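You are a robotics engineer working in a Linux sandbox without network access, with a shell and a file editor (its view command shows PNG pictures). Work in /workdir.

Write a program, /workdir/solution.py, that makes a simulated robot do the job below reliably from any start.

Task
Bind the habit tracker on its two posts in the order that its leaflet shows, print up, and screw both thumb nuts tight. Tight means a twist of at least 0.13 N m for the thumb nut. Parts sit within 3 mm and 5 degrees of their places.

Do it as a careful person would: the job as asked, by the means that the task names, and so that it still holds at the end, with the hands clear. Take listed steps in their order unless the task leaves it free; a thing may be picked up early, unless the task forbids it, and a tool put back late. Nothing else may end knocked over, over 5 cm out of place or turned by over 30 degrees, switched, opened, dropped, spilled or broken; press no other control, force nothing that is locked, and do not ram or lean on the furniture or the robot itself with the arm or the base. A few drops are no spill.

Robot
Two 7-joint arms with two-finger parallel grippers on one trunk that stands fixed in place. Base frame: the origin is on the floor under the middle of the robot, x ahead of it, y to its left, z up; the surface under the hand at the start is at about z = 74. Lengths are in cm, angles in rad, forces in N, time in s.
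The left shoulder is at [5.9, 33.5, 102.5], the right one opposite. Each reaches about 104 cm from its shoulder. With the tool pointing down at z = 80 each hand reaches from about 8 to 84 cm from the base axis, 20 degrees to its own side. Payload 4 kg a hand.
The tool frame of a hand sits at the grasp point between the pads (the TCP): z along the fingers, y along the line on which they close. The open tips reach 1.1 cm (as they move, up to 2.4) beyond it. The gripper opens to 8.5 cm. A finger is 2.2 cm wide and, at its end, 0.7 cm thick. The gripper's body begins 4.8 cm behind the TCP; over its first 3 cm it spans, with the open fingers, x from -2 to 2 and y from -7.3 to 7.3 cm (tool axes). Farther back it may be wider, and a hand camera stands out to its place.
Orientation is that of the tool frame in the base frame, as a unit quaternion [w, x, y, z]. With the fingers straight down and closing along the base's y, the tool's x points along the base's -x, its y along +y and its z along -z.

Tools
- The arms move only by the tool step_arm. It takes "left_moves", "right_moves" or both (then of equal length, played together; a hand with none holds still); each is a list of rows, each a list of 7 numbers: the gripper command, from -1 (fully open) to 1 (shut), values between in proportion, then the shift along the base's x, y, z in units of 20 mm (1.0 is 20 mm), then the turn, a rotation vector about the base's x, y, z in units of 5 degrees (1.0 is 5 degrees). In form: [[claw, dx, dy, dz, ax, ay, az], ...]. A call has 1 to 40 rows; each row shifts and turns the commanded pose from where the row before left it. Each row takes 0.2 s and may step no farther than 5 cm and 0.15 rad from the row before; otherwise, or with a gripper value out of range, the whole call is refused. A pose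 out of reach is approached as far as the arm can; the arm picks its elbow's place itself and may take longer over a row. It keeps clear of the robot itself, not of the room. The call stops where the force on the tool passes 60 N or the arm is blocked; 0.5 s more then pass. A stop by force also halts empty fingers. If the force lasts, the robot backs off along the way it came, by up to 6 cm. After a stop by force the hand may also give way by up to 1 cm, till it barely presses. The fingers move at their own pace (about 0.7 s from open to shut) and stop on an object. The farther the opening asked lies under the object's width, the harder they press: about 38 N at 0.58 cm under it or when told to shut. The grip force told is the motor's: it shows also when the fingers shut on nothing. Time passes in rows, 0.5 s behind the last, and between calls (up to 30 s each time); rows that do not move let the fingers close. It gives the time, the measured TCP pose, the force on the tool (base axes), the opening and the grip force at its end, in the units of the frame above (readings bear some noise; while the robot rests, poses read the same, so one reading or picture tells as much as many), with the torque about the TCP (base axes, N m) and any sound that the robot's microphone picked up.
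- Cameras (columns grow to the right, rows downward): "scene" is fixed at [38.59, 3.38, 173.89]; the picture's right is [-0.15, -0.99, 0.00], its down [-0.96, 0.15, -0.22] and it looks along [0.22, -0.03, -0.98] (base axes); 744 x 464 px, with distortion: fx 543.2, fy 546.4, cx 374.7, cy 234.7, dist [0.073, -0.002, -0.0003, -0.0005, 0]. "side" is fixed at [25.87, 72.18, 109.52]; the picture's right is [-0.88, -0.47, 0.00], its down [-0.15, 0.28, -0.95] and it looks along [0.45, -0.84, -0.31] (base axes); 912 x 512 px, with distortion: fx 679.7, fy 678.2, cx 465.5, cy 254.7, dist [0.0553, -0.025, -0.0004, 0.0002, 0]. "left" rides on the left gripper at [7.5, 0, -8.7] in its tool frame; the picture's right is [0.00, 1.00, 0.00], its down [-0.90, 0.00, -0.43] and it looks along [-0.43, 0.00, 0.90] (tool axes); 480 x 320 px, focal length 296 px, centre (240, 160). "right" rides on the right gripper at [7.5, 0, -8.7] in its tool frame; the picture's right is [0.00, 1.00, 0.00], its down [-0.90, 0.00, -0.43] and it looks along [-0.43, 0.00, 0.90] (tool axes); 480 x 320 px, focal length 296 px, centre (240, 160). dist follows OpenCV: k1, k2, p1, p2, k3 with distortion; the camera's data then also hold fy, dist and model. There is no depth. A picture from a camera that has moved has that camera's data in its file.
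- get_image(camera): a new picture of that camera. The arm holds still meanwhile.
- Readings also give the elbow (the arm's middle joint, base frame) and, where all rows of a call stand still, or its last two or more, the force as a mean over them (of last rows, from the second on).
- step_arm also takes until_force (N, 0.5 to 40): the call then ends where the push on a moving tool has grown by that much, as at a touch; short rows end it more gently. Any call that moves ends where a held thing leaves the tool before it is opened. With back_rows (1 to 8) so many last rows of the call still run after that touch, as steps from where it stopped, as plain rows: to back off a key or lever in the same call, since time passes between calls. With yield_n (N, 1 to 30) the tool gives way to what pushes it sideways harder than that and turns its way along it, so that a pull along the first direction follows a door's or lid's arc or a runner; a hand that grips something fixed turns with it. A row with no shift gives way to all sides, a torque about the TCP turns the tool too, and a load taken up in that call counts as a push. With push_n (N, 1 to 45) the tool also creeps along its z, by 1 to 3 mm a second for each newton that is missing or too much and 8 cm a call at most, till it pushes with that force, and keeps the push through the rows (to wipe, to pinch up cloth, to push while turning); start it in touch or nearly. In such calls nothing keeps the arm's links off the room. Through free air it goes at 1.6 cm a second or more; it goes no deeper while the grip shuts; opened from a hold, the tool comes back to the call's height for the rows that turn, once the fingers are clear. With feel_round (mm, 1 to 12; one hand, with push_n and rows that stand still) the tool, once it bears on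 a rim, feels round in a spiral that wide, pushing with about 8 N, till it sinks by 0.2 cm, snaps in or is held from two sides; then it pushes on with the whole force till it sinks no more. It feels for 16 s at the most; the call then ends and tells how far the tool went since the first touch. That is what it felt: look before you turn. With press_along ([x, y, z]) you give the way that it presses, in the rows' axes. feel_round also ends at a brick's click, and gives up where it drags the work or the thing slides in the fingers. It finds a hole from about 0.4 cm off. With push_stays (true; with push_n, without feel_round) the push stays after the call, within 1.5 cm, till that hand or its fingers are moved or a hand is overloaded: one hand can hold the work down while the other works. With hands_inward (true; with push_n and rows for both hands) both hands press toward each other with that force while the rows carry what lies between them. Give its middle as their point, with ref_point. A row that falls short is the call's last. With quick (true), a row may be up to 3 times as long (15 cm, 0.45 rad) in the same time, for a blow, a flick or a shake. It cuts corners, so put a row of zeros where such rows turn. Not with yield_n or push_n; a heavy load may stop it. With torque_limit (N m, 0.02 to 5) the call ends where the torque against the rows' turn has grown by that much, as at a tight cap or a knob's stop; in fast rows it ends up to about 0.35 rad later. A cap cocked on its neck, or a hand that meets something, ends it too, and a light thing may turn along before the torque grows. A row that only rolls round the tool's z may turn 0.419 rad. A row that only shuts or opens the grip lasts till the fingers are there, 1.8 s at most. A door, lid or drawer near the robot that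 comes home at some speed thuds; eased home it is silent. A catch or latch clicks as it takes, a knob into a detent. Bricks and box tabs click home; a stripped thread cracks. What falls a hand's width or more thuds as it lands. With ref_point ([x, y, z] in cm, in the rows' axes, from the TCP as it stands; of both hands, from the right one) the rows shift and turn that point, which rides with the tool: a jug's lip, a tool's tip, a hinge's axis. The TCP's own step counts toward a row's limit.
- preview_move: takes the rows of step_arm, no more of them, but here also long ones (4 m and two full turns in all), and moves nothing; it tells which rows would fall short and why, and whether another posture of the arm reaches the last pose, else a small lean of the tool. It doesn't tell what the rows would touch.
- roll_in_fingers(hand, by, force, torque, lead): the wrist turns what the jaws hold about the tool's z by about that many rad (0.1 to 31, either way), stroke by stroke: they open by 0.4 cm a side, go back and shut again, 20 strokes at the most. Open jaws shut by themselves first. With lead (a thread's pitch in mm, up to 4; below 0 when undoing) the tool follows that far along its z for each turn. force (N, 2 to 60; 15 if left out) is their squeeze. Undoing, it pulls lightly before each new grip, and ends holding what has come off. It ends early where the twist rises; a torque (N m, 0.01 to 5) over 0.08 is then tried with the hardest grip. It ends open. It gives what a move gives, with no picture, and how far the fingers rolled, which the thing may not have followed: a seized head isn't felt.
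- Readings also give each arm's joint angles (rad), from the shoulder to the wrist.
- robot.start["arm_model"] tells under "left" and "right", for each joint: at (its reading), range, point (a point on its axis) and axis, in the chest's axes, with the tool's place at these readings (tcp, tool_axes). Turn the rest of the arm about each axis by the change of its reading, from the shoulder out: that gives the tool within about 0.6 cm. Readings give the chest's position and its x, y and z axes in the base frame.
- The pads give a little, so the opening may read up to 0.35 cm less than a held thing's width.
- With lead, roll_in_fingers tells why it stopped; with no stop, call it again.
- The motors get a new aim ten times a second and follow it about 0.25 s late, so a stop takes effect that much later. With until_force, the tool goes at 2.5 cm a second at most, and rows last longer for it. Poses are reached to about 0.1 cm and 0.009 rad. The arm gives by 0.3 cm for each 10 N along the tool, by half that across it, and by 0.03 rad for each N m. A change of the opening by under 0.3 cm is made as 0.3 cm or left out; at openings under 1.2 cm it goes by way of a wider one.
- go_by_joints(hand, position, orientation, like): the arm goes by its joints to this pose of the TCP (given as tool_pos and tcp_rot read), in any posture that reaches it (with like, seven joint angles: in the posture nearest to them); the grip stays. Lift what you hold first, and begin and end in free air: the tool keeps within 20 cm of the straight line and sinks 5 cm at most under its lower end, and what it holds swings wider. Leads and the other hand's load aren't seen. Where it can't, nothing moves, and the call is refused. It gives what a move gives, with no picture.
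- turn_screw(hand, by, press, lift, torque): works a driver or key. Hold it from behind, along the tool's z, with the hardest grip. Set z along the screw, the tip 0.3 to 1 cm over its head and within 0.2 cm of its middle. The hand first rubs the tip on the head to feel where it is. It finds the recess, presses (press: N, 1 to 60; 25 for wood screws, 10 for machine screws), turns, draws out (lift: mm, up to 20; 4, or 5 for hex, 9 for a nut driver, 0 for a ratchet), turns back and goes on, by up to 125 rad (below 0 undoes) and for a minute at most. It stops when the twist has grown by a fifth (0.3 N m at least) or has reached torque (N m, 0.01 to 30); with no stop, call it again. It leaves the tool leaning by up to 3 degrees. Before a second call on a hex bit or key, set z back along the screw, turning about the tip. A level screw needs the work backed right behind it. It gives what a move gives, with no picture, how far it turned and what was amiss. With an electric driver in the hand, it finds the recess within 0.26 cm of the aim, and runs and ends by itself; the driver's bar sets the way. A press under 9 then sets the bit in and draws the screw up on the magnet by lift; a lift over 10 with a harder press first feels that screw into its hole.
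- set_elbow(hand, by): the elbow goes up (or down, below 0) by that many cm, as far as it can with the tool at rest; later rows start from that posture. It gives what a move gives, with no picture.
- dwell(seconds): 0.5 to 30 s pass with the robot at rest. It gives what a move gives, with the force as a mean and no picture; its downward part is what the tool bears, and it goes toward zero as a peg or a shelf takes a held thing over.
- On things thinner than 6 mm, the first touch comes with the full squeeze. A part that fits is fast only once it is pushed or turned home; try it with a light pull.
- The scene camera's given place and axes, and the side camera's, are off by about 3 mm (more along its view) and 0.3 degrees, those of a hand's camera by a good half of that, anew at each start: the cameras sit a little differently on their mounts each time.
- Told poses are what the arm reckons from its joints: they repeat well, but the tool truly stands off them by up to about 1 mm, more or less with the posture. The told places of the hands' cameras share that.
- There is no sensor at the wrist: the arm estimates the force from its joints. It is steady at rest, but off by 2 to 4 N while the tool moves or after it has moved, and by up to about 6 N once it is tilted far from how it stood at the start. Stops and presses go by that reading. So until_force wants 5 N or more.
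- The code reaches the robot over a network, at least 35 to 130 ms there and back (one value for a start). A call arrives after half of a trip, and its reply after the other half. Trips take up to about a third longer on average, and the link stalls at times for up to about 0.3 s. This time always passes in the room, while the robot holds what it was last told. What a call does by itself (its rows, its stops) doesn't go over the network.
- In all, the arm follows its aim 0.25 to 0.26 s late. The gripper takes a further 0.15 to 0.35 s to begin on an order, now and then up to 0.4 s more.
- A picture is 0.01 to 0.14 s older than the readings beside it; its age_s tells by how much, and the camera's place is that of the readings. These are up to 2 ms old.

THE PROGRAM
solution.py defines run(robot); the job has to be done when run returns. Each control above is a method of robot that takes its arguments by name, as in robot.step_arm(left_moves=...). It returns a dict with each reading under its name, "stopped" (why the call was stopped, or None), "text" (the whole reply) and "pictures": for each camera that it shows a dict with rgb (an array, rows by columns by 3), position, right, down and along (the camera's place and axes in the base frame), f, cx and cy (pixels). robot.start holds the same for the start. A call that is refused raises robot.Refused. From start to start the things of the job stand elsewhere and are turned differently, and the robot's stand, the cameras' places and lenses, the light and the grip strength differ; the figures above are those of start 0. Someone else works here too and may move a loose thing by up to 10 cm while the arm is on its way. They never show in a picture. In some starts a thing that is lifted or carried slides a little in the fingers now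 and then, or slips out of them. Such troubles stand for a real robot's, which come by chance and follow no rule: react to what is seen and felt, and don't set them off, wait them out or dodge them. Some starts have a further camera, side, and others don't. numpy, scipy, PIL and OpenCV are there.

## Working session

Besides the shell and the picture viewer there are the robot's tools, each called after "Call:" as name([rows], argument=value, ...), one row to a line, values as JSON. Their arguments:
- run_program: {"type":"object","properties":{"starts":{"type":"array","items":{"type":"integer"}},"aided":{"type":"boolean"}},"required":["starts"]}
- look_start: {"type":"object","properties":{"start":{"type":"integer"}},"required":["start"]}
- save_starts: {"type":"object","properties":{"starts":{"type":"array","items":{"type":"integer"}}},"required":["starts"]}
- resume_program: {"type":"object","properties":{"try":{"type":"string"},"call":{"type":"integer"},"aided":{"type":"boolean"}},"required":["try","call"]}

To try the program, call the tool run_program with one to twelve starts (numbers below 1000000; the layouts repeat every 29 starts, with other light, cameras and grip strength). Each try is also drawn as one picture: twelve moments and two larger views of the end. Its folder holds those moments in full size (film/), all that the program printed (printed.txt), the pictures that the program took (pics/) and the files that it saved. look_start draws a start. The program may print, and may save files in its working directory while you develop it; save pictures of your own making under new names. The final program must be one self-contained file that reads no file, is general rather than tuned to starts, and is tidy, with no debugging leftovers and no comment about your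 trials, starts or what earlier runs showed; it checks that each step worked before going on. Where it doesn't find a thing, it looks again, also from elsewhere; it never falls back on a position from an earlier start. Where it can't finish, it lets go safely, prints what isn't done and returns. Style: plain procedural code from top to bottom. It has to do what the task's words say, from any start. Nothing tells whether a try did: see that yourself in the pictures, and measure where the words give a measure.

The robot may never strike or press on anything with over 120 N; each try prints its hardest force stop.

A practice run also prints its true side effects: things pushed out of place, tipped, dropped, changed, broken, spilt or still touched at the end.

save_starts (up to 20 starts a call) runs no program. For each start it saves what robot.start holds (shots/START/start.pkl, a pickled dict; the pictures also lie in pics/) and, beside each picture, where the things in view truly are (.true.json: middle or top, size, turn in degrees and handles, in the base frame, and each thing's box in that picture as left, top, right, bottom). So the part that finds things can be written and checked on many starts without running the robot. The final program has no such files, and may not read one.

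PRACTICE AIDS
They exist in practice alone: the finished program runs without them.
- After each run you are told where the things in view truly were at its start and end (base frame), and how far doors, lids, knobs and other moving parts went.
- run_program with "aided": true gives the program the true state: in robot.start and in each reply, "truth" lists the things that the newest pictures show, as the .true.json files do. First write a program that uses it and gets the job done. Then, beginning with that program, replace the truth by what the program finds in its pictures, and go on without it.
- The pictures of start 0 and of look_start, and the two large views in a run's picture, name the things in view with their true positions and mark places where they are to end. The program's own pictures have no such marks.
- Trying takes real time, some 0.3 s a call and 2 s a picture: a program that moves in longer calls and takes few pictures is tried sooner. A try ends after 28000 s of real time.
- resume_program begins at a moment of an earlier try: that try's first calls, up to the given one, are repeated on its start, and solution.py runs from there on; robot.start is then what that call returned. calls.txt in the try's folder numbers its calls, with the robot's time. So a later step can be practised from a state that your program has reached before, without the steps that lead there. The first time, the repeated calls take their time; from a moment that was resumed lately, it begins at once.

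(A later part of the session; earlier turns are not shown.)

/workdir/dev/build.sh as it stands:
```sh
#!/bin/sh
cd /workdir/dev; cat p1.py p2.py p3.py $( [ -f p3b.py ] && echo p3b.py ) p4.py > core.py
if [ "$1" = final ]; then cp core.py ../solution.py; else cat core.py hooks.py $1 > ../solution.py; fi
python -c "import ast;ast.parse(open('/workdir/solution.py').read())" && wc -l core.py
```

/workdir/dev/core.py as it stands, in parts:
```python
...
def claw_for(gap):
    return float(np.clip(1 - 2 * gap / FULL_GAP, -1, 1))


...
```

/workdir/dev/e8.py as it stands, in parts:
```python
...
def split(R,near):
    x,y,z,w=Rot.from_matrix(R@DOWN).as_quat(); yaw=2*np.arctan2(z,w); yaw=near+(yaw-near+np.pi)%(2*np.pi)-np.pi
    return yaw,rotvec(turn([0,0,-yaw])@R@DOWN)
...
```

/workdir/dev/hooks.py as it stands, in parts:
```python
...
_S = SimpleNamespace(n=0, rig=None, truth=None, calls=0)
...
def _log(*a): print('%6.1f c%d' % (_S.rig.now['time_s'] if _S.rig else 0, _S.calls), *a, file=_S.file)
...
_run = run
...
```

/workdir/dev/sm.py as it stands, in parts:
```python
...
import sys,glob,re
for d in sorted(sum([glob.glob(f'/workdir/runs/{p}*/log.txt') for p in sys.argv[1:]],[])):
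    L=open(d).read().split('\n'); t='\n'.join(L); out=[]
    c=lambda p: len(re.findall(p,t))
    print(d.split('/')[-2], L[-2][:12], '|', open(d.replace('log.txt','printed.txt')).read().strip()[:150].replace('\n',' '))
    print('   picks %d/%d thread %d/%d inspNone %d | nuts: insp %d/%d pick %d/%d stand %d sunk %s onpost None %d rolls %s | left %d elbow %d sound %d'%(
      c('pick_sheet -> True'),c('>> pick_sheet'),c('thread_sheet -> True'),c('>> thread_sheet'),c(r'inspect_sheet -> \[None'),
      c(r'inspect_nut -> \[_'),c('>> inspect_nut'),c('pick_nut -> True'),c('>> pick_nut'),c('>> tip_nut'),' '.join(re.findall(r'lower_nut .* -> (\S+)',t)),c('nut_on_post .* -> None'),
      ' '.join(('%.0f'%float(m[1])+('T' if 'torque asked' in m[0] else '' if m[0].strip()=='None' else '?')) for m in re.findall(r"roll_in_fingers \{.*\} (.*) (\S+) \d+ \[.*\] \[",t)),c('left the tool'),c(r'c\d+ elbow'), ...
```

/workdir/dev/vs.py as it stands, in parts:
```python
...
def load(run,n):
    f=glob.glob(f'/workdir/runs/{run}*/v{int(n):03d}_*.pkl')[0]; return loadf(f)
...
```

```bash
cd /workdir/dev; cat > inj.py <<'EOF'
# practice: drops by opening the fingers in mid-carry
_I = SimpleNamespace(arm=False, rng=None, p=0.75, name=None, done=set(), nuts=False)
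def _tr(name):
    key = {'front cover': 'front'}.get(name, name)
    return [(x['centre'], x['yaw'], x['tilt']) for x in _S.truth or [] if key in x['name']]
_thread = thread_sheet
def thread_sheet(rig, hand, name, hold):
    _I.arm = name not in _I.done and _I.rng.random() < _I.p; _I.done.add(name); _I.name = name
    try: return _thread(rig, hand, name, hold)
    finally: _I.arm = False
_look2 = look
def look(rig, camera):
    v = _look2(rig, camera)
    if _I.name and rig.load is None: _log('      truth', _I.name, _tr(_I.name), 'back', _tr('back'))
    return v
class _RI:
    def __init__(s, r): s._r = r
    def __getattr__(s, n):
        x = getattr(s._r, n)
        if n != 'step_arm': return x
        def g(**k):
            key = [a for a in k if a.endswith('_moves')][0]; rows = k[key]
            if _I.arm and len(k) == 1 and np.linalg.norm(np.sum(rows, 0)[1:3]) > 1.5:
                _I.arm = False
                i = int(_I.rng.uniform(0.15, 1.1) * len(rows)); c = claw_for(_S.rig.load[1] + 1.6)
                rows = rows + [[rows[0][0], 0, 0, 0, 0, 0, 0]] * 4
                r = dict(x(**{key: rows[:i] + [[c] + list(w[1:]) for w in rows[i:i + 3]]}))
                r['stopped'] = 'DROP the held thing left the tool'; _log('   DROP', _I.name, i, len(rows) - 4)
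                return r
            return x(**k)
        return g
def _test(robot):
    _I.rng = np.random.default_rng(int(abs(robot.start['left_tool_pos'][0]) * 1000) + int(robot.start['pictures']['scene']['f'] * 100))
    if not _I.nuts: globals()['fasten_nut'] = lambda rig, post: None
    _run(_RI(robot))
EOF
./build.sh inj.py; cat > dr.py <<'EOF'
# drop summary: dr.py RUN
import sys,glob,re
for d in sorted(sum([glob.glob(f'/workdir/runs/{p}*/log.txt') for p in sys.argv[1:]],[])):
    t=open(d).read(); print(d.split('/')[-2], open(d.replace('log.txt','printed.txt')).read().strip()[:70])
    for part in re.split(r'(?=>> stack_sheet|>> fasten_nut)',t)[1:]:
        if 'left the tool' not in part: continue
        a=part[part.index('left the tool'):]
        tr=re.search(r'look (\d+).*\n.* c(\d+) +truth (.*?) \[(.*?)\] back \[\(\[(.*?)\]',a)
        ev=''.join({'pick_sheet -> True':'P','pick_sheet -> False':'p','thread_sheet -> True':'T','thread_sheet -> False':'t','inspect_sheet -> [None':'?','>> shove':'S','pick_nut -> True':'P','pick_nut -> False':'p','>> tip_nut':'F','tighten -> True':'T','tighten -> False':'t','inspect_nut -> [None':'?'}[m] for m in re.findall(r'pick_sheet -> \w+|thread_sheet -> \w+|inspect_sheet -> \[None|>> shove|pick_nut -> \w+|>> tip_nut|tighten -> \w+|inspect_nut -> \[None',a))
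        if tr: print('   v%s c%s %s %s back %s'%tr.groups(), ev)
        else: print('   ',part[:30],ev)
EOF
```

```text
1488 core.py
```

Call:
run_program(starts=[2001,2002,2003,2004,2005,2006], aided=true)

```text
start 2001: the program ran to its end; ended at 391 s after 255 calls; force stops 0; side effects: none; picture: runs/023_start2001/film.png
truly, at the start (base frame, cm): blue page block middle [67.8, 18.6, 75.9], turned -90.0 degrees; blue tab card middle [59.0, -23.8, 75.7], turned -90.0 degrees; orange page block middle [50.2, 18.6, 75.9], turned -90.0 degrees; orange tab card middle [76.6, -23.8, 75.7], turned -90.0 degrees; yellow page block middle [76.6, 18.6, 75.9], turned -90.0 degrees; yellow tab card middle [50.2, -23.8, 75.7], turned -90.0 degrees; green page block middle [59.0, 18.6, 75.9], turned -90.0 degrees; green tab card middle [67.8, -23.8, 75.7], turned -90.0 degrees; starry front cover middle [50.9, -2.4, 75.7], turned -90.0 degrees; spine bar middle [58.4, -2.4, 75.7], turned -90.0 degrees; thumb nut middle [74.9, -1.2, 75.4], turned 89.0 degrees; thumb nut middle [73.7, -5.9, 75.4], turned -80.0 degrees; binding project board middle [63.4, -2.4, 74.8], turned -90.0 degrees; tracker back cover middle [67.9, -2.4, 77.3], turned -90.0 degrees
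truly, at the end (base frame, cm): blue page block middle [67.8, -2.3, 75.4], turned -90.0 degrees; blue tab card middle [68.1, -2.8, 75.8], turned -90.0 degrees; orange page block middle [68.1, -2.3, 76.2], turned -90.0 degrees; orange tab card middle [67.9, -2.7, 76.6], turned -89.0 degrees; yellow page block middle [72.0, 3.1, 78.0], turned -81.0 degrees; yellow tab card middle [50.2, -23.8, 75.7], turned -90.0 degrees; green page block middle [59.0, 18.7, 75.9], turned -91.0 degrees; green tab card middle [67.8, -23.8, 75.7], turned -90.0 degrees; starry front cover middle [50.9, -2.4, 75.7], turned -90.0 degrees; spine bar middle [58.3, -2.4, 75.7], turned -90.0 degrees; thumb nut middle [74.9, -1.2, 75.4], turned 89.0 degrees; thumb nut middle [73.7, -5.9, 75.4], turned -80.0 degrees; binding project board middle [63.4, -2.4, 74.8], turned -90.0 degrees; tracker back cover middle [68.0, -2.4, 77.3], turned -90.0 degrees
Stopped: the yellow page block lies out of reach. Not done: stack the yellow page block, stack the yellow tab card, stack the green page block, stack the green tab card, stack the front cover, stack the spine bar, tighten the first thumb nut, tighten the second thumb nut.

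start 2002: the program ran to its end; ended at 803 s after 515 calls; force stops 0; side effects: none; picture: runs/023_start2002/film.png
truly, at the start (base frame, cm): blue page block middle [67.8, 18.6, 75.9], turned -90.0 degrees; blue tab card middle [59.0, -23.8, 75.7], turned -90.0 degrees; orange page block middle [50.2, 18.6, 75.9], turned -90.0 degrees; orange tab card middle [76.6, -23.8, 75.7], turned -90.0 degrees; yellow page block middle [76.6, 18.6, 75.9], turned -90.0 degrees; yellow tab card middle [50.2, -23.8, 75.7], turned -90.0 degrees; green page block middle [59.0, 18.6, 75.9], turned -90.0 degrees; green tab card middle [67.8, -23.8, 75.7], turned -90.0 degrees; starry front cover middle [50.9, -2.4, 75.7], turned -90.0 degrees; spine bar middle [58.4, -2.4, 75.7], turned -90.0 degrees; thumb nut middle [62.2, 0.0, 75.4], turned 72.0 degrees; thumb nut middle [73.0, -12.3, 75.4], turned 23.0 degrees; binding project board middle [63.4, -2.4, 74.8], turned -90.0 degrees; tracker back cover middle [67.9, -2.4, 77.3], turned -90.0 degrees
truly, at the end (base frame, cm): blue page block middle [68.0, -2.2, 75.4], turned -89.0 degrees; blue tab card middle [67.9, -2.7, 75.8], turned -90.0 degrees; orange page block middle [68.0, -2.3, 76.2], turned -90.0 degrees; orange tab card middle [67.9, -2.7, 76.6], turned -90.0 degrees; yellow page block middle [67.9, -2.2, 76.9], turned -91.0 degrees; yellow tab card middle [68.0, -2.8, 77.3], turned -90.0 degrees; green page block middle [68.0, -2.4, 77.7], turned -90.0 degrees; green tab card middle [68.1, -2.8, 78.1], turned -90.0 degrees; starry front cover middle [63.2, -2.3, 76.9], turned -90.0 degrees; spine bar middle [61.3, -2.3, 74.9], turned -90.0 degrees; thumb nut middle [63.1, 0.1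, 75.4], turned 71.0 degrees; thumb nut middle [73.0, -12.3, 75.4], turned 23.0 degrees; binding project board middle [63.4, -2.4, 74.8], turned -90.0 degrees; tracker back cover middle [68.0, -2.3, 77.3], turned -90.0 degrees
Stopped: the front cover would not go onto the posts. Not done: stack the front cover, stack the spine bar, tighten the first thumb nut, tighten the second thumb nut.

start 2003: the program ran to its end; ended at 662 s after 466 calls; force stops 0; side effects: none; picture: runs/023_start2003/film.png
truly, at the start (base frame, cm): blue page block middle [67.8, 18.6, 75.9], turned -90.0 degrees; blue tab card middle [59.0, -23.8, 75.7], turned -90.0 degrees; orange page block middle [50.2, 18.6, 75.9], turned -90.0 degrees; orange tab card middle [76.6, -23.8, 75.7], turned -90.0 degrees; yellow page block middle [76.6, 18.6, 75.9], turned -90.0 degrees; yellow tab card middle [50.2, -23.8, 75.7], turned -90.0 degrees; green page block middle [59.0, 18.6, 75.9], turned -90.0 degrees; green tab card middle [67.8, -23.8, 75.7], turned -90.0 degrees; starry front cover middle [50.9, -2.4, 75.7], turned -90.0 degrees; spine bar middle [58.4, -2.4, 75.7], turned -90.0 degrees; thumb nut middle [77.1, -3.6, 75.4], turned -54.0 degrees; thumb nut middle [75.4, -11.5, 75.4], turned 150.0 degrees; binding project board middle [63.4, -2.4, 74.8], turned -90.0 degrees; tracker back cover middle [67.9, -2.4, 77.3], turned -90.0 degrees
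truly, at the end (base frame, cm): blue page block middle [67.9, -2.2, 75.4], turned -91.0 degrees; blue tab card middle [68.0, -2.6, 75.8], turned -91.0 degrees; orange page block middle [67.9, -2.3, 76.2], turned -90.0 degrees; orange tab card middle [68.0, -2.8, 76.6], turned -90.0 degrees; yellow page block middle [67.9, -2.3, 76.9], turned -90.0 degrees; yellow tab card middle [67.9, -2.8, 77.3], turned -90.0 degrees; green page block middle [68.0, -2.2, 77.7], turned -90.0 degrees; green tab card middle [68.1, -2.7, 78.1], turned -90.0 degrees; starry front cover middle [68.0, -2.3, 78.4], turned -90.0 degrees; spine bar middle [69.9, -2.3, 78.7], turned -90.0 degrees; thumb nut middle [77.1, -3.6, 75.4], turned -54.0 degrees; thumb nut middle [75.4, -11.5, 75.4], turned 150.0 degrees; binding project board middle [63.4, -2.4, 74.8], turned -90.0 degrees; tracker back cover middle [68.0, -2.3, 77.3], turned -90.0 degrees
The habit tracker is bound and both thumb nuts are tight.

start 2004: the program ran to its end; ended at 60 s after 36 calls; force stops 0; side effects: none; picture: runs/023_start2004/film.png
truly, at the start (base frame, cm): blue page block middle [67.8, 18.6, 75.9], turned -90.0 degrees; blue tab card middle [59.0, -23.8, 75.7], turned -90.0 degrees; orange page block middle [50.2, 18.6, 75.9], turned -90.0 degrees; orange tab card middle [76.6, -23.8, 75.7], turned -90.0 degrees; yellow page block middle [76.6, 18.6, 75.9], turned -90.0 degrees; yellow tab card middle [50.2, -23.8, 75.7], turned -90.0 degrees; green page block middle [59.0, 18.6, 75.9], turned -90.0 degrees; green tab card middle [67.8, -23.8, 75.7], turned -90.0 degrees; starry front cover middle [50.9, -2.4, 75.7], turned -90.0 degrees; spine bar middle [58.4, -2.4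, 75.7], turned -90.0 degrees; thumb nut middle [73.8, 6.5, 75.4], turned 122.0 degrees; thumb nut middle [77.2, -11.6, 75.4], turned -146.0 degrees; binding project board middle [63.4, -2.4, 74.8], turned -90.0 degrees; tracker back cover middle [67.9, -2.4, 77.3], turned -90.0 degrees
truly, at the end (base frame, cm): blue page block middle [67.8, 18.6, 75.9], turned -90.0 degrees; blue tab card middle [59.0, -23.8, 75.7], turned -90.0 degrees; orange page block middle [50.2, 18.6, 75.9], turned -90.0 degrees; orange tab card middle [76.6, -23.8, 75.7], turned -90.0 degrees; yellow page block middle [76.6, 18.6, 75.9], turned -90.0 degrees; yellow tab card middle [50.2, -23.8, 75.7], turned -90.0 degrees; green page block middle [59.0, 18.6, 75.9], turned -90.0 degrees; green tab card middle [67.8, -23.8, 75.7], turned -90.0 degrees; starry front cover middle [50.9, -2.4, 75.7], turned -90.0 degrees; spine bar middle [58.4, -2.4, 75.7], turned -90.0 degrees; thumb nut middle [73.8, 6.5, 75.4], turned 122.0 degrees; thumb nut middle [77.2, -11.6, 75.4], turned -146.0 degrees; binding project board middle [63.4, -2.4, 74.8], turned -90.0 degrees; tracker back cover middle [67.9, -2.4, 77.3], turned -90.0 degrees
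Stopped: the back cover with its posts was not found. Not done: stack the sheets, tighten the first thumb nut, tighten the second thumb nut.

start 2005: the program ran to its end; ended at 470 s after 345 calls; force stops 0; side effects: none; picture: runs/023_start2005/film.png
truly, at the start (base frame, cm): blue page block middle [62.8, 18.6, 75.9], turned -90.0 degrees; blue tab card middle [54.0, -23.8, 75.7], turned -90.0 degrees; orange page block middle [45.2, 18.6, 75.9], turned -90.0 degrees; orange tab card middle [71.6, -23.8, 75.7], turned -90.0 degrees; yellow page block middle [71.6, 18.6, 75.9], turned -90.0 degrees; yellow tab card middle [45.2, -23.8, 75.7], turned -90.0 degrees; green page block middle [54.0, 18.6, 75.9], turned -90.0 degrees; green tab card middle [62.8, -23.8, 75.7], turned -90.0 degrees; starry front cover middle [45.9, -2.4, 75.7], turned -90.0 degrees; spine bar middle [53.4, -2.4, 75.7], turned -90.0 degrees; thumb nut middle [68.3, 4.1, 75.4], turned 121.0 degrees; thumb nut middle [81.0, -26.8, 74.6], turned -104.0 degrees; binding project board middle [58.4, -2.4, 74.8], turned -90.0 degrees; painting cloth middle [81.1, 45.7, 76.0], its own corners [[79.3, 45.4, 74.1], [75.2, 37.6, 74.7], [85.6, 42.7, 74.1], [90.6, 56.3, 75.8]], 29% lying open; tracker back cover middle [62.9, -2.4, 77.3], turned -90.0 degrees
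truly, at the end (base frame, cm): blue page block middle [62.9, -2.5, 75.4], turned -90.0 degrees; blue tab card middle [62.8, -2.8, 75.8], turned -90.0 degrees; orange page block middle [63.0, -2.5, 76.2], turned -90.0 degrees; orange tab card middle [62.9, -2.8, 76.6], turned -90.0 degrees; yellow page block middle [62.8, -2.5, 76.9], turned -90.0 degrees; yellow tab card middle [62.8, -2.7, 77.3], turned -90.0 degrees; green page block middle [62.9, -2.4, 77.7], turned -90.0 degrees; green tab card middle [62.9, -2.8, 78.1], turned -90.0 degrees; starry front cover middle [62.8, -2.3, 78.4], turned -90.0 degrees; spine bar middle [65.0, -2.4, 78.7], turned -90.0 degrees; thumb nut middle [68.3, 4.1, 75.4], turned 121.0 degrees; thumb nut middle [81.0, -26.8, 74.6], turned -104.0 degrees; binding project board middle [58.4, -2.4, 74.8], turned -90.0 degrees; tracker back cover middle [62.9, -2.4, 77.3], turned -90.0 degrees
The habit tracker is bound and both thumb nuts are tight.

start 2006: the program ran to its end; ended at 392 s after 282 calls; force stops 0; side effects: none; picture: runs/023_start2006/film.png
truly, at the start (base frame, cm): blue page block middle [62.8, 18.6, 75.9], turned -90.0 degrees; blue tab card middle [54.0, -23.8, 75.7], turned -90.0 degrees; orange page block middle [45.2, 18.6, 75.9], turned -90.0 degrees; orange tab card middle [71.6, -23.8, 75.7], turned -90.0 degrees; yellow page block middle [71.6, 18.6, 75.9], turned -90.0 degrees; yellow tab card middle [45.2, -23.8, 75.7], turned -90.0 degrees; green page block middle [54.0, 18.6, 75.9], turned -90.0 degrees; green tab card middle [62.8, -23.8, 75.7], turned -90.0 degrees; starry front cover middle [45.9, -2.4, 75.7], turned -90.0 degrees; spine bar middle [53.4,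 -2.4, 75.7], turned -90.0 degrees; thumb nut middle [66.7, 8.5, 75.4], turned 138.0 degrees; thumb nut middle [74.7, -2.5, 75.4], turned 151.0 degrees; binding project board middle [58.4, -2.4, 74.8], turned -90.0 degrees; tracker back cover middle [62.9, -2.4, 77.3], turned -90.0 degrees
truly, at the end (base frame, cm): blue page block middle [62.9, -2.2, 75.4], turned -90.0 degrees; blue tab card middle [62.8, -2.8, 75.8], turned -91.0 degrees; orange page block middle [62.9, -2.2, 76.2], turned -92.0 degrees; orange tab card middle [67.1, -10.6, 75.9], turned -110.0 degrees; yellow page block middle [71.6, 18.6, 75.9], turned -90.0 degrees; yellow tab card middle [45.2, -23.8, 75.7], turned -90.0 degrees; green page block middle [54.0, 18.6, 75.9], turned -90.0 degrees; green tab card middle [62.6, -23.8, 75.7], turned -82.0 degrees; starry front cover middle [45.9, -2.4, 75.7], turned -90.0 degrees; spine bar middle [53.4, -2.4, 75.7], turned -90.0 degrees; thumb nut middle [66.7, 8.5, 75.4], turned 138.0 degrees; thumb nut middle [74.7, -2.5, 75.4], turned 151.0 degrees; binding project board middle [58.4, -2.4, 74.8], turned -90.0 degrees; tracker back cover middle [62.9, -2.3, 77.3], turned -90.0 degrees
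Stopped: the orange tab card would not go onto the posts. Not done: stack the orange tab card, stack the yellow page block, stack the yellow tab card, stack the green page block, stack the green tab card, stack the front cover, stack the spine bar, tighten the first thumb nut, tighten the second thumb nut.
```

```bash
cd /workdir/dev; python dr.py 023; grep -v 'spot_sheet [bgyofs][lrepo]' ../runs/023_start2004/log.txt | cut -c1-170 | head -60
```

```text
023_start2001 Stopped: the yellow page block lies out of reach. Not done: stack the 
   v15 c60 blue page block ([67.9, -2.4, 75.4], -90.0, 0) back 67.9, -2.4, 77.3 t
   v19 c77 blue tab card ([66.6, -6.3, 75.8], -91.0, 0) back 67.9, -2.4, 77.3 tpppPT
   v33 c150 orange page block ([61.6, 5.5, 76.2], -92.0, 12) back 67.9, -2.4, 77.3 tPT
   v41 c187 orange tab card ([66.4, -5.7, 76.6], -104.0, 0) back 67.9, -2.4, 77.3 tppPT
   v54 c250 yellow page block ([72.0, 3.1, 78.0], -81.0, 51) back 68.0, -2.4, 77.3 t?
023_start2002 Stopped: the front cover would not go onto the posts. Not done: stack 
   v15 c60 blue page block ([66.7, 3.9, 75.4], -96.0, 0) back 67.9, -2.4, 77.3 tPT
   v23 c97 blue tab card ([64.7, -10.5, 75.8], -90.0, 17) back 67.9, -2.4, 77.3 tpppppppPT
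   v45 c227 orange page block ([68.0, -2.4, 76.2], -90.0, 0) back 67.9, -2.4, 77.3 t
   v54 c266 yellow page block ([67.6, -2.6, 78.5], -84.0, 33) back 67.9, -2.3, 77.3 tpppPT
   v68 c326 yellow tab card ([67.9, -2.8, 77.4], -90.0, 0) back 67.9, -2.3, 77.3 t
   v72 c344 green page block ([61.3, 13.3, 75.7], -90.0, 5) back 67.9, -2.3, 77.3 tPT
   v85 c400 front cover ([62.9, -2.4, 77.1], -90.0, 30) back 67.9, -2.3, 77.3 tppppppppp
023_start2003 The habit tracker is bound and both thumb nuts are tight.
   v15 c60 blue page block ([67.1, 1.3, 77.0], -91.0, 36) back 67.9, -2.4, 77.3 tpPT
   v25 c102 blue tab card ([65.7, -7.9, 75.8], -91.0, 0) back 67.9, -2.4, 77.3 tppPtppPT
   v43 c198 orange page block ([54.4, 13.7, 76.3], -89.0, 8) back 68.0, -2.4, 77.3 tPT
   v51 c234 orange tab card ([73.0, -13.0, 76.3], -99.0, 5) back 68.0, -2.4, 77.3 tPT
   v59 c271 yellow page block ([67.9, -2.4, 77.0], -90.0, 0) back 68.0, -2.4, 77.3 t
   v63 c288 yellow tab card ([61.2, -10.4, 75.6], -90.0, 10) back 68.0, -2.4, 77.3 tppPT
   v80 c368 green tab card ([67.9, -18.5, 75.6], -90.0, 3) back 68.0, -2.3, 77.3 tPT
   v93 c423 spine bar ([66.0, -2.4, 78.7], -90.0, 0) back 68.0, -2.3, 77.3 tppPT
023_start2004 Stopped: the back cover with its posts was not found. Not done: stack 
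023_start2005 The habit tracker is bound and both thumb nuts are tight.
   v15 c64 blue page block ([61.7, 7.4, 75.6], -103.0, 2) back 62.9, -2.4, 77.3 tPT
   v23 c100 blue tab card ([57.9, -14.5, 75.8], -91.0, 3) back 62.9, -2.4, 77.3 tPT
   v31 c136 orange page block ([52.7, 9.8, 76.4], -90.0, 2) back 62.9, -2.4, 77.3 tPT
   v49 c214 yellow tab card ([52.2, -15.5, 75.8], -91.0, 2) back 62.9, -2.4, 77.3 tPT
   v57 c251 green page block ([61.3, -0.9, 77.8], -90.0, 0) back 62.9, -2.4, 77.3 tPT
   v65 c286 green tab card ([63.0, -12.6, 77.5], -90.0, 13) back 62.9, -2.4, 77.3 tPT
023_start2006 Stopped: the orange tab card would not go onto the posts. Not done: st
   v15 c59 blue page block ([61.6, 3.5, 75.4], -95.0, 0) back 62.9, -2.4, 77.3 tPT
   v30 c129 orange page block ([58.4, 2.7, 75.8], -91.0, 14) back 62.9, -2.3, 77.3 tPT
   v38 c166 orange tab card ([67.4, -11.0, 75.9], -98.0, 20) back 62.9, -2.3, 77.3 tppppppppp
   0.0 c1    tuck right [0.265, 0.288, -0.283, 1.407, 0.08, 1.457, 2.597] [17.52, -30.41, 142.91] None
   0.0 c2    tuck right [0.463, 0.271, -0.007, 1.415, 0.002, 1.454, 2.674] [16.3, -28.5, 143.0] None
   0.0 c3    tuck right [0.679, 0.271, 0.288, 1.424, -0.077, 1.457, 2.751] [15.31, -26.31, 142.98] None
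  10.6 c6    look 1 scene  
  10.6 c6    spot_sheet back cover [65.0, 0.0, 75.6] -> [(67.78 -2.39 75.60 h179.6 t0.0) 0.74]
  10.6 c6 >> inspect_back (67.78 -2.39 75.60 h179.6 t0.0)
  16.5 c7 !! move left to (67.81 2.32 87.14 h-90.4 t15.0) at (66.69 3.42 87.36 h-90.4 t14.7)  [0.2, 2.2, -1.8] gap 8.52 elbow [46.7, 35.21, 112.89]
  17.3 c8 !! move left to (67.81 2.28 90.14 h-90.4 t15.0) at (66.77 3.47 87.61 h-90.4 t14.7)  [0.6, 1.8, -0.7] gap 8.52 elbow [46.71, 35.1, 113.0]
  18.2 c9 !! move left to (67.81 2.24 93.13 h-90.4 t15.0) at (66.88 3.40 87.85 h-89.9 t14.7)  [0.7, 0.5, -3.2] gap 8.52 elbow [46.7, 34.99, 113.1]
  18.2 c9    inspect_back -> False
  18.2 c10    look 2 side  
  18.2 c10    spot_sheet back cover [65.0, 0.0, 75.6] -> [(67.55 0.37 75.60 h177.9 t0.0) 0.61]
  18.2 c10 >> inspect_back (67.55 0.37 75.60 h177.9 t0.0)
  20.5 c11 !! move left to (67.60 1.93 87.97 h-92.1 t0.0) at (66.89 3.41 87.84 h-89.9 t14.7)  [0.8, 0.9, -3.1] gap 8.52 elbow [46.7, 34.99, 113.1]
  21.3 c12 !! move left to (67.57 1.12 90.85 h-92.1 t0.0) at (66.89 3.41 87.84 h-89.9 t14.7)  [0.7, 0.9, -3.1] gap 8.52 elbow [46.7, 34.99, 113.1]
  22.2 c13 !! move left to (67.72 5.00 93.13 h-92.1 t15.0) at (67.19 4.14 89.68 h-90.3 t15.2)  [1.5, 0.6, -2.6] gap 8.52 elbow [46.0, 35.07, 115.4]
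  22.2 c13    inspect_back -> False
  23.2 c14 !! move left to (48.00 -1.68 98.69 h-90.0 t0.0) at (63.79 3.18 91.39 h-90.4 t12.5)  [-2.4, 0.6, 0.3] gap 8.52 elbow [45.2, 35.01, 117.7]
  24.0 c15 !! move left to (68.00 4.56 98.31 h-90.0 t15.0) at (64.41 3.48 92.20 h-89.9 t12.5)  [-1.2, 2.4, -0.4] gap 8.52 elbow [45.1, 34.71, 117.9]
  29.2 c18    look 3 right (48.04 -20.22 98.63 h89.9 t0.2) 
  29.2 c18    spot_sheet back cover [65.0, 0.0, 75.6] -> [None 0.00]
  32.0 c20    look 4 right (67.88 -20.28 98.67 h90.0 t0.2) 
  32.0 c20    spot_sheet back cover [65.0, 0.0, 75.6] -> [None 0.00]
  37.6 c23    look 5 left (48.03 20.27 98.75 h-90.0 t0.7) 
  37.6 c23    spot_sheet back cover [65.0, 0.0, 75.6] -> [None 0.00]
  40.2 c25    look 6 left (67.99 20.43 98.69 h-90.0 t0.5) 
  40.2 c25    spot_sheet back cover [65.0, 0.0, 75.6] -> [(82.99 47.49 75.60 h160.0 t0.0) 0.03]
  46.1 c28    look 7 right (48.14 -38.34 98.64 h89.9 t0.0) 
  46.1 c28    spot_sheet back cover [65.0, 0.0, 75.6] -> [None 0.00]
  48.7 c30    look 8 right (67.98 -38.30 98.70 h90.0 t0.0) 
  48.7 c30    spot_sheet back cover [65.0, 0.0, 75.6] -> [None 0.00]
  54.3 c33    look 9 left (48.00 38.37 98.68 h-90.1 t0.0) 
  54.3 c33    spot_sheet back cover [65.0, 0.0, 75.6] -> [None 0.00]
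  56.4 c35    look 10 left (68.02 38.26 98.71 h-90.1 t0.0) 
  56.4 c35    spot_sheet back cover [65.0, 0.0, 75.6] -> [(90.09 47.76 75.60 h14.9 t0.0) 0.08]
  59.9 c36 end
```

```bash
cd /workdir/dev; head -12 ../runs/023_start2004/calls.txt | cut -c1-400; python - <<'EOF'
import pickle,glob
for run in ['023_start2004','023_start2003','023_start2002','021_start1033']:
    for f in sorted(glob.glob(f'/workdir/runs/{run}/v*.pkl'))[:3]:
        r=pickle.load(open(f,'rb')); n=r['now']
        print(run,f[-14:],n['left_joint angles'],n['left_elbow'],n['left_tool_pos'])
r=pickle.load(open('/workdir/runs/023_start2004/v002_side.pkl','rb')); print(r['now']['text'][:1500])
EOF
grep -c 'tuck left' ../runs/02[13]*/log.txt; ls /workdir/shots | head -3; python - <<'EOF'
import pickle,glob
s=pickle.load(open(glob.glob('/workdir/shots/*/start.pkl')[0],'rb'))
print(s['arm_model']['left'].keys(), s['arm_model']['left']['range'], s['arm_model']['left']['axis'],s['arm_model']['left']['point'],s['arm_model']['left']['at'])
for f in sorted(glob.glob('/workdir/shots/*/start.pkl'))[:40]:
    s=pickle.load(open(f,'rb')); print(f.split('/')[-2], s['left_joint angles'], s['left_elbow'], s['right_joint angles'][:3])
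EOF
```

```text
1 1.5 s go_by_joints
2 3.0 s go_by_joints
3 4.6 s go_by_joints
4 7.6 s step_arm
5 10.6 s step_arm
6 10.8 s get_image
7 16.5 s step_arm
8 17.3 s step_arm
9 18.2 s step_arm
10 18.3 s get_image
11 20.5 s step_arm
12 21.3 s step_arm
023_start2004 v001_scene.pkl [1.833, -0.417, 1.51, 2.169, 0.485, 1.052, 0.988] [11.4, 48.6, 141.21] [34.02, 33.0, 94.98]
023_start2004 /v002_side.pkl [3.063, -1.33, 1.59, 0.934, 1.203, 1.499, 0.7] [46.7, 34.99, 113.1] [66.88, 3.4, 87.85]
023_start2004 v003_right.pkl [2.032, -0.913, 1.19, 2.168, 0.829, 1.464, 0.421] [21.49, 62.08, 128.71] [33.9, 33.07, 95.04]
023_start2003 v001_scene.pkl [0.223, 0.059, 0.243, 2.142, -0.019, 0.946, 1.6] [8.69, 32.91, 144.53] [34.05, 32.97, 95.03]
023_start2003 /v002_left.pkl [0.391, 1.0, 0.113, 0.831, -0.356, 1.25, 1.33] [39.0, 19.99, 125.1] [67.65, 2.43, 87.15]
023_start2003 /v003_left.pkl [0.443, 1.052, 0.11, 0.726, -0.354, 1.276, 1.255] [39.29, 17.8, 123.19] [67.8, -1.98, 86.91]
023_start2002 v001_scene.pkl [0.408, 0.059, 0.442, 2.149, -0.037, 0.944, 1.625] [8.8, 32.48, 144.52] [34.02, 32.98, 94.95]
023_start2002 /v002_left.pkl [0.431, 1.019, 0.257, 0.803, -0.492, 1.299, 1.44] [38.89, 18.51, 124.42] [67.98, 2.47, 87.17]
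023_start2002 /v003_left.pkl [0.501, 1.066, 0.288, 0.712, -0.518, 1.323, 1.361] [38.68, 15.79, 122.6] [67.57, -2.34, 86.86]
021_start1033 v001_scene.pkl [0.314, 0.058, 0.34, 2.15, -0.024, 0.937, 1.611] [8.71, 32.7, 144.49] [34.02, 33.02, 94.89]
021_start1033 /v002_left.pkl [0.621, 1.002, 0.23, 0.78, -0.197, 1.379, 1.114] [35.2, 12.79, 125.0] [62.48, -1.37, 87.83]
021_start1033 /v003_left.pkl [0.639, 1.04, 0.227, 0.737, -0.197, 1.381, 1.094] [35.5, 11.8, 123.7] [62.51, -3.21, 86.67]
time_s: 18.2
left_tool_pos: [66.88, 3.4, 87.85]
left_tcp_rot: [0.089, 0.702, -0.701, 0.092]
left_force: [0.7, 0.5, -3.2]
left_moment: [-0.2, 0.11, -0.09]
left_finger_gap: 8.52
left_grasp_force: 0.0
left_joint angles: [3.063, -1.33, 1.59, 0.934, 1.203, 1.499, 0.7]
left_elbow: [46.7, 34.99, 113.1]
left hand out of reach, approached as far as the arm can: row 1 (row 1: joint 1 at its end (1 is at the shoulder); short by 2.6 cm and 0.0 rad)
right_tool_pos: [34.02, -21.04, 95.0]
right_tcp_rot: [-0.002, 0.706, 0.708, 0.001]
right_force: [-1.4, -0.3, 0.0]
right_moment: [0.13, -0.21, 0.0]
right_finger_gap: 8.52
right_grasp_force: 0.0
right_joint angles: [0.78, 0.115, 0.429, 2.087, -0.065, 0.949, 1.257]
right_elbow: [9.99, -29.91, 144.33]
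left joints allow a turn about the tool's z of: [2.269, -3.665]
chest position: [0.0, 0.01, 102.49]
chest axes: [[1.0, 0.0, 0.0], [0.0, 1.0, 0.0], [0.0, 0.0, 1.0]]
../runs/021_start1015/log.txt:4
../runs/021_start1030/log.txt:5
../runs/021_start1032/log.txt:4
../runs/021_start1033/log.txt:5
../runs/021_start1034/log.txt:3
../runs/021_start1035/log.txt:3
../runs/021_start1036/log.txt:4
../runs/021_start1037/log.txt:4
../runs/021_start1038/log.txt:4
../runs/021_start1039/log.txt:5
../runs/021_start1041/log.txt:5
../runs/021_start1042/log.txt:4
../runs/023_start2001/log.txt:4
../runs/023_start2002/log.txt:4
../runs/023_start2003/log.txt:5
../runs/023_start2004/log.txt:0
../runs/023_start2005/log.txt:9
../runs/023_start2006/log.txt:4
0
1
10
dict_keys(['at', 'range', 'point', 'axis', 'slides', 'tcp', 'tool_axes']) [[-3.05433, 3.05433], [-2.19911, 2.19911], [-3.05433, 3.05433], [0.03491, 2.53073], [-3.05433, 3.05433], [-2.04204, 2.04204], [-3.05433, 3.05433]] [[0.0, 0.0, -1.0], [-0.1953, 0.9807, 0.0], [0.4046, 0.0806, 0.9109], [0.3532, 0.9051, -0.2369], [0.8515, -0.4159, -0.3194], [0.4384, 0.8988, -0.0015], [-0.001, -0.0012, -1.0]] [[6.0, 33.0, -12.84], [5.9, 33.53, 0.0], [14.28, 35.85, 19.16], [22.57, 36.97, 38.48], [40.09, 27.72, 31.97], [49.1, 23.3, 28.59], [49.08, 23.26, 11.84]] [-0.19652, 0.42534, -0.61174, 1.55073, 0.25115, 1.24617, 2.68693]
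0 [-0.265, 0.454, -0.702, 1.595, 0.307, 1.204, 2.646] [23.31, 38.39, 140.49] [-0.087, 0.436, -0.564]
1 [-0.091, 0.201, -0.548, 1.548, 0.105, 1.424, 2.677] [13.91, 34.4, 143.8] [-0.094, 0.187, -0.529]
10 [-0.162, 0.513, -0.778, 1.363, 0.356, 1.408, 2.534] [25.81, 37.0, 139.4] [-0.206, 0.264, -0.754]
11 [-0.201, 0.433, -0.627, 1.546, 0.262, 1.246, 2.674] [22.78, 37.09, 140.79] [-0.124, 0.351, -0.475]
12 [-0.183, 0.447, -0.632, 1.531, 0.271, 1.253, 2.655] [23.39, 36.94, 140.61] [-0.377, 0.426, -0.876]
13 [-0.208, 0.433, -0.634, 1.555, 0.264, 1.239, 2.674] [22.81, 37.22, 140.79] [-0.061, 0.394, -0.456]
14 [-0.061, 0.374, -0.433, 1.433, 0.155, 1.37, 2.765] [21.01, 34.51, 141.79] [-0.077, 0.426, -0.475]
15 [-0.021, 0.318, -0.642, 1.485, 0.19, 1.401, 2.512] [18.8, 33.9, 142.6] [0.007, 0.445, -0.452]
16 [-0.056, 0.304, -0.682, 1.426, 0.19, 1.478, 2.52] [18.2, 34.4, 142.7] [-0.396, 0.415, -0.846]
17 [-0.136, 0.497, -0.703, 1.407, 0.323, 1.353, 2.566] [25.5, 36.39, 139.59] [0.007, 0.358, -0.656]
18 [-0.131, 0.358, -0.48, 1.48, 0.168, 1.342, 2.782] [20.32, 35.5, 142.01] [-0.093, 0.361, -0.414]
19 [0.073, 0.262, -0.468, 1.45, 0.117, 1.456, 2.599] [16.59, 32.79, 143.19] [-0.127, 0.314, -0.775]
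2 [-0.41, 0.38, -0.819, 1.515, 0.283, 1.365, 2.705] [19.61, 39.7, 141.71] [-0.089, 0.36, -0.459]
20 [-0.171, 0.52, -0.74, 1.475, 0.358, 1.283, 2.538] [26.11, 37.21, 139.2] [-0.333, 0.44, -0.826]
21 [-0.136, 0.555, -0.764, 1.426, 0.387, 1.312, 2.489] [27.5, 36.69, 138.51] [-0.325, 0.478, -0.915]
22 [-0.143, 0.529, -0.7, 1.494, 0.347, 1.248, 2.543] [26.5, 36.69, 139.01] [-0.03, 0.253, -0.555]
23 [-0.054, 0.4, -0.48, 1.374, 0.183, 1.412, 2.717] [22.0, 34.51, 141.41] [-0.14, 0.318, -0.771]
24 [-0.134, 0.48, -0.689, 1.389, 0.304, 1.379, 2.585] [24.8, 36.19, 139.99] [-0.075, 0.499, -0.613]
25 [-0.148, 0.534, -0.754, 1.428, 0.367, 1.323, 2.517] [26.69, 36.79, 138.89] [-0.058, 0.557, -0.714]
26 [-0.052, 0.557, -0.696, 1.36, 0.354, 1.351, 2.496] [27.8, 34.79, 138.42] [-0.155, 0.312, -0.771]
27 [-0.141, 0.396, -0.541, 1.489, 0.208, 1.312, 2.723] [21.7, 35.89, 141.41] [0.091, 0.333, -0.564]
28 [-0.162, 0.529, -0.757, 1.429, 0.363, 1.33, 2.524] [26.39, 37.11, 138.99] [0.103, 0.344, -0.569]
3 [-0.197, 0.426, -0.611, 1.552, 0.251, 1.246, 2.686] [22.61, 36.99, 141.0] [-0.126, 0.344, -0.456]
4 [-0.197, 0.572, -0.859, 1.436, 0.436, 1.332, 2.457] [27.8, 38.2, 138.11] [-0.082, 0.415, -0.546]
5 [-0.141, 0.555, -0.756, 1.452, 0.384, 1.286, 2.498] [27.48, 36.82, 138.51] [0.063, 0.328, -0.588]
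6 [-0.204, 0.548, -0.82, 1.463, 0.407, 1.306, 2.494] [26.91, 38.09, 138.6] [0.016, 0.452, -0.456]
7 [-0.419, 0.398, -0.88, 1.44, 0.307, 1.445, 2.681] [20.17, 40.19, 141.41] [-0.044, 0.339, -0.703]
8 [-0.386, 0.565, -1.094, 1.403, 0.497, 1.466, 2.45] [26.1, 42.1, 138.29] [-0.396, 0.466, -0.937]
9 [-0.309, 0.407, -0.714, 1.559, 0.274, 1.279, 2.698] [21.29, 38.59, 141.3] [-0.049, 0.361, -0.73]
```

Call:
save_starts(starts=[2004])

```text
shots/2004: start.pkl, pics/000_scene.true.json, pics/000_right.true.json, pics/000_left.true.json, pics/000_side.true.json
```

```bash
cd /workdir/dev; python - <<'EOF'
import pickle,glob
s=pickle.load(open('/workdir/shots/2004/start.pkl','rb'))
for k in ('left_joint angles','left_elbow','left_tool_pos','left_tcp_rot','right_joint angles','right_elbow','right_tool_pos'): print(k,s[k])
print(s['arm_model']['left'])
import numpy as np
for f in sorted(glob.glob('/workdir/runs/02[13]*/v001*.pkl')):
    n=pickle.load(open(f,'rb'))['now']; print(f.split('/')[-2][4:],n['left_joint angles'][:3],n['right_joint angles'][:3])
EOF
grep -h 'tuck left' ../runs/023_start2005/log.txt | cut -c1-150; grep -l 'at its end' ../runs/0*/*.txt | head
```

```text
left_joint angles [2.41, -0.808, 1.436, 1.574, 0.805, 1.663, 2.208]
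left_elbow [29.01, 52.19, 132.01]
left_tool_pos [47.26, 26.79, 104.49]
left_tcp_rot [0.001, 0.001, 1.0, 0.0]
right_joint angles [0.075, 0.323, -0.564, 1.4, 0.173, 1.468, 2.51]
right_elbow [19.1, -32.71, 142.5]
right_tool_pos [43.9, -13.65, 108.43]
{'at': [2.41013, -0.80844, 1.43623, 1.57429, 0.80477, 1.66382, 2.20854], 'range': [[-3.05433, 3.05433], [-2.19911, 2.19911], [-3.05433, 3.05433], [0.03491, 2.53073], [-3.05433, 3.05433], [-2.04204, 2.04204], [-3.05433, 3.05433]], 'point': [[6.0, 33.0, -12.84], [6.36, 32.6, 0.0], [18.11, 42.29, 14.53], [29.05, 52.22, 29.51], [40.99, 35.3, 31.94], [47.24, 26.8, 32.94], [47.25, 26.78, 16.2]], 'axis': [[0.0, 0.0, -1.0], [0.6679, -0.7442, 0.0], [0.5383, 0.4831, 0.6906], [0.5989, 0.3573, -0.7167], [0.5911, -0.801, 0.0946], [0.8046, 0.5938, 0.001], [0.0018, -0.0008, -1.0]], 'slides': [False, False, False, False, False, False, False], 'tcp': [47.28, 26.77, 1.99], 'tool_axes': [[-1.0, 0.002, -0.0018], [0.002, 1.0, -0.0008], [0.0018, -0.0008, -1.0]]}
start1015 [0.325, 0.058, 0.353] [0.553, 0.117, 0.169]
start1030 [0.326, 0.056, 0.349] [0.517, 0.117, 0.127]
start1032 [0.332, 0.052, 0.356] [0.565, 0.112, 0.182]
start1033 [0.314, 0.058, 0.34] [0.62, 0.112, 0.239]
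start1034 [0.469, 0.054, 0.504] [0.75, 0.112, 0.382]
start1035 [0.37, 0.054, 0.398] [0.613, 0.112, 0.243]
start1036 [0.401, 0.058, 0.436] [0.604, 0.112, 0.222]
start1037 [0.346, 0.054, 0.375] [0.7, 0.112, 0.333]
start1038 [0.253, 0.058, 0.276] [0.661, 0.112, 0.286]
start1039 [0.237, 0.054, 0.251] [0.754, 0.106, 0.389]
start1041 [0.314, 0.058, 0.337] [0.476, 0.112, 0.08]
start1042 [0.23, 0.061, 0.25] [0.616, 0.113, 0.241]
start2001 [0.377, 0.061, 0.4] [0.679, 0.113, 0.307]
start2002 [0.408, 0.059, 0.442] [0.637, 0.11, 0.264]
start2003 [0.223, 0.059, 0.243] [0.627, 0.115, 0.248]
start2004 [1.833, -0.417, 1.51] [0.78, 0.115, 0.429]
start2005 [0.143, 0.058, 0.152] [0.606, 0.112, 0.225]
start2006 [0.262, 0.058, 0.283] [0.703, 0.112, 0.339]
   0.0 c1    tuck left [-0.457, 0.712, -0.997, 1.333, 0.592, 1.405, 2.63] [29.91, 45.71, 134.69] None
   0.0 c2    tuck left [-0.349, 0.625, -0.74, 1.335, 0.419, 1.34, 2.759] [28.6, 41.99, 136.8] None
   0.0 c3    tuck left [-0.23, 0.571, -0.503, 1.34, 0.276, 1.302, 2.869] [27.79, 38.69, 137.98] None
   0.0 c4    tuck left [-0.127, 0.543, -0.319, 1.344, 0.173, 1.286, 2.95] [27.3, 36.28, 138.6] None
   0.0 c8    tuck left [0.016, 0.52, -0.077, 1.351, 0.042, 1.276, 3.054] [26.9, 33.19, 138.99] None
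   0.0 c9    tuck left [0.014, 0.52, -0.077, 1.351, 0.044, 1.276, 3.054] [26.9, 33.19, 138.99] None
   0.0 c10    tuck left [0.014, 0.52, -0.079, 1.351, 0.044, 1.276, 3.054] [26.9, 33.19, 138.99] None
   0.0 c11    tuck left [0.014, 0.52, -0.077, 1.351, 0.044, 1.276, 3.054] [26.9, 33.19, 138.99] None
  57.1 c45    tuck left [0.712, 0.489, 0.063, 1.363, -0.026, 1.29, 1.707] [21.29, 20.41, 139.61] None
../runs/010_start0/log.txt
```

Call:
save_starts(starts=[3001,3002,3003,3004,3005,3006,3007,3008,3009,3010,3011,3012,3013,3014,3015,3016,3017,3018,3019,3020])

```text
shots/3001: start.pkl, pics/000_scene.true.json, pics/000_right.true.json, pics/000_left.true.json, pics/000_side.true.json
shots/3002: start.pkl, pics/000_scene.true.json, pics/000_right.true.json, pics/000_left.true.json, pics/000_side.true.json
shots/3003: start.pkl, pics/000_scene.true.json, pics/000_right.true.json, pics/000_left.true.json, pics/000_side.true.json
shots/3004: start.pkl, pics/000_scene.true.json, pics/000_right.true.json, pics/000_left.true.json, pics/000_side.true.json
shots/3005: start.pkl, pics/000_scene.true.json, pics/000_right.true.json, pics/000_left.true.json, pics/000_side.true.json
shots/3006: start.pkl, pics/000_scene.true.json, pics/000_right.true.json, pics/000_left.true.json, pics/000_side.true.json
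shots/3007: start.pkl, pics/000_scene.true.json, pics/000_right.true.json, pics/000_left.true.json, pics/000_side.true.json
shots/3008: start.pkl, pics/000_scene.true.json, pics/000_right.true.json, pics/000_left.true.json, pics/000_side.true.json
shots/3009: start.pkl, pics/000_scene.true.json, pics/000_right.true.json, pics/000_left.true.json, pics/000_side.true.json
shots/3010: start.pkl, pics/000_scene.true.json, pics/000_right.true.json, pics/000_left.true.json, pics/000_side.true.json
shots/3011: start.pkl, pics/000_scene.true.json, pics/000_right.true.json, pics/000_left.true.json, pics/000_side.true.json
shots/3012: start.pkl, pics/000_scene.true.json, pics/000_right.true.json, pics/000_left.true.json, pics/000_side.true.json
shots/3013: start.pkl, pics/000_scene.true.json, pics/000_right.true.json, pics/000_left.true.json, pics/000_side.true.json
shots/3014: start.pkl, pics/000_scene.true.json, pics/000_right.true.json, pics/000_left.true.json, pics/000_side.true.json
shots/3015: start.pkl, pics/000_scene.true.json, pics/000_right.true.json, pics/000_left.true.json, pics/000_side.true.json
shots/3016: start.pkl, pics/000_scene.true.json, pics/000_right.true.json, pics/000_left.true.json, pics/000_side.true.json
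shots/3017: start.pkl, pics/000_scene.true.json, pics/000_right.true.json, pics/000_left.true.json, pics/000_side.true.json
shots/3018: start.pkl, pics/000_scene.true.json, pics/000_right.true.json, pics/000_left.true.json, pics/000_side.true.json
shots/3019: start.pkl, pics/000_scene.true.json, pics/000_right.true.json, pics/000_left.true.json, pics/000_side.true.json
shots/3020: start.pkl, pics/000_scene.true.json, pics/000_right.true.json, pics/000_left.true.json, pics/000_side.true.json
```

```bash
cd /workdir/dev; python - <<'EOF'
import pickle,glob
for f in sorted(glob.glob('/workdir/shots/3???/start.pkl')):
    s=pickle.load(open(f,'rb')); print(f.split('/')[-2], s['left_joint angles'], s['right_joint angles'], s['left_tool_pos'],s['right_tool_pos'])
EOF
```

```text
3001 [-0.133, 0.394, -0.567, 1.381, 0.209, 1.426, 2.71] [-0.052, 0.342, -0.702, 1.511, 0.223, 1.37, 2.477] [49.63, 22.11, 106.14] [43.54, -14.87, 105.17]
3002 [-0.227, 0.541, -0.897, 1.358, 0.419, 1.438, 2.487] [-0.086, 0.325, -0.738, 1.452, 0.218, 1.449, 2.489] [50.9, 19.02, 103.91] [43.35, -15.32, 107.84]
3003 [-0.04, 0.34, -0.372, 1.401, 0.122, 1.421, 2.812] [-0.209, 0.305, -0.831, 1.508, 0.225, 1.426, 2.513] [49.03, 23.44, 106.67] [42.59, -17.37, 107.49]
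3004 [-0.202, 0.426, -0.588, 1.606, 0.25, 1.187, 2.702] [-0.002, 0.529, -0.627, 1.292, 0.304, 1.414, 2.536] [48.73, 24.05, 98.38] [52.11, -15.46, 103.33]
3005 [-0.232, 0.52, -0.857, 1.401, 0.393, 1.395, 2.517] [-0.024, 0.56, -0.702, 1.29, 0.353, 1.414, 2.489] [50.58, 19.83, 103.0] [52.31, -14.67, 102.75]
3006 [-0.305, 0.489, -0.871, 1.454, 0.375, 1.372, 2.56] [-0.435, 0.435, -0.963, 1.407, 0.354, 1.482, 2.627] [49.64, 22.11, 102.92] [48.24, -24.99, 107.34]
3007 [0.093, 0.548, -0.522, 1.295, 0.269, 1.367, 2.538] [-0.223, 0.531, -0.885, 1.349, 0.405, 1.447, 2.499] [52.61, 13.57, 101.4] [50.84, -19.21, 104.43]
3008 [-0.093, 0.471, -0.644, 1.34, 0.281, 1.419, 2.601] [-0.326, 0.267, -0.883, 1.566, 0.206, 1.407, 2.567] [51.0, 18.86, 104.64] [41.55, -19.66, 107.31]
3009 [-0.508, 0.328, -1.166, 1.525, 0.304, 1.489, 2.478] [-0.045, 0.538, -0.672, 1.344, 0.332, 1.372, 2.522] [41.22, 20.38, 109.1] [51.86, -16.07, 101.84]
3010 [-0.113, 0.483, -0.66, 1.401, 0.295, 1.356, 2.587] [-0.126, 0.342, -0.449, 1.491, 0.15, 1.342, 2.808] [50.85, 19.19, 102.43] [48.43, -24.66, 104.22]
3011 [-0.22, 0.536, -0.873, 1.377, 0.407, 1.414, 2.498] [-0.098, 0.356, -0.419, 1.518, 0.148, 1.299, 2.801] [50.84, 19.14, 103.3] [48.67, -24.27, 102.67]
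3012 [0.007, 0.504, -0.494, 1.466, 0.244, 1.232, 2.608] [-0.15, 0.311, -0.784, 1.471, 0.218, 1.449, 2.508] [51.37, 17.83, 98.22] [42.96, -16.48, 108.07]
3013 [-0.183, 0.492, -0.712, 1.487, 0.328, 1.283, 2.578] [-0.232, 0.529, -0.876, 1.379, 0.403, 1.419, 2.505] [50.29, 20.55, 100.13] [50.72, -19.58, 103.6]
3014 [0.068, 0.293, -0.527, 1.412, 0.147, 1.473, 2.552] [-0.056, 0.574, -0.716, 1.374, 0.374, 1.33, 2.477] [43.55, 14.84, 109.0] [52.11, -15.41, 99.9]
3015 [-0.143, 0.534, -0.78, 1.367, 0.372, 1.388, 2.506] [-0.082, 0.487, -0.646, 1.356, 0.29, 1.391, 2.585] [51.34, 17.82, 102.59] [51.21, -18.24, 103.48]
3016 [-0.169, 0.438, -0.585, 1.567, 0.253, 1.21, 2.679] [0.038, 0.374, -0.649, 1.471, 0.227, 1.372, 2.443] [49.32, 22.88, 98.89] [44.19, -12.67, 104.8]
3017 [-0.201, 0.485, -0.73, 1.48, 0.328, 1.3, 2.583] [-0.063, 0.386, -0.4, 1.562, 0.154, 1.227, 2.782] [50.13, 20.95, 100.76] [48.94, -23.39, 100.07]
3018 [-0.515, 0.454, -1.028, 1.511, 0.393, 1.398, 2.606] [-0.117, 0.33, -0.764, 1.501, 0.23, 1.401, 2.485] [47.56, 26.29, 104.4] [43.19, -15.8, 106.37]
3019 [-0.421, 0.578, -0.778, 1.412, 0.407, 1.318, 2.763] [-0.044, 0.407, -0.412, 1.529, 0.168, 1.241, 2.747] [54.45, 31.12, 99.41] [49.61, -22.26, 100.22]
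3020 [-0.48, 0.745, -1.251, 1.396, 0.702, 1.487, 2.403] [0.007, 0.36, -0.674, 1.454, 0.223, 1.405, 2.454] [53.32, 25.37, 100.68] [44.03, -13.31, 106.07]
```

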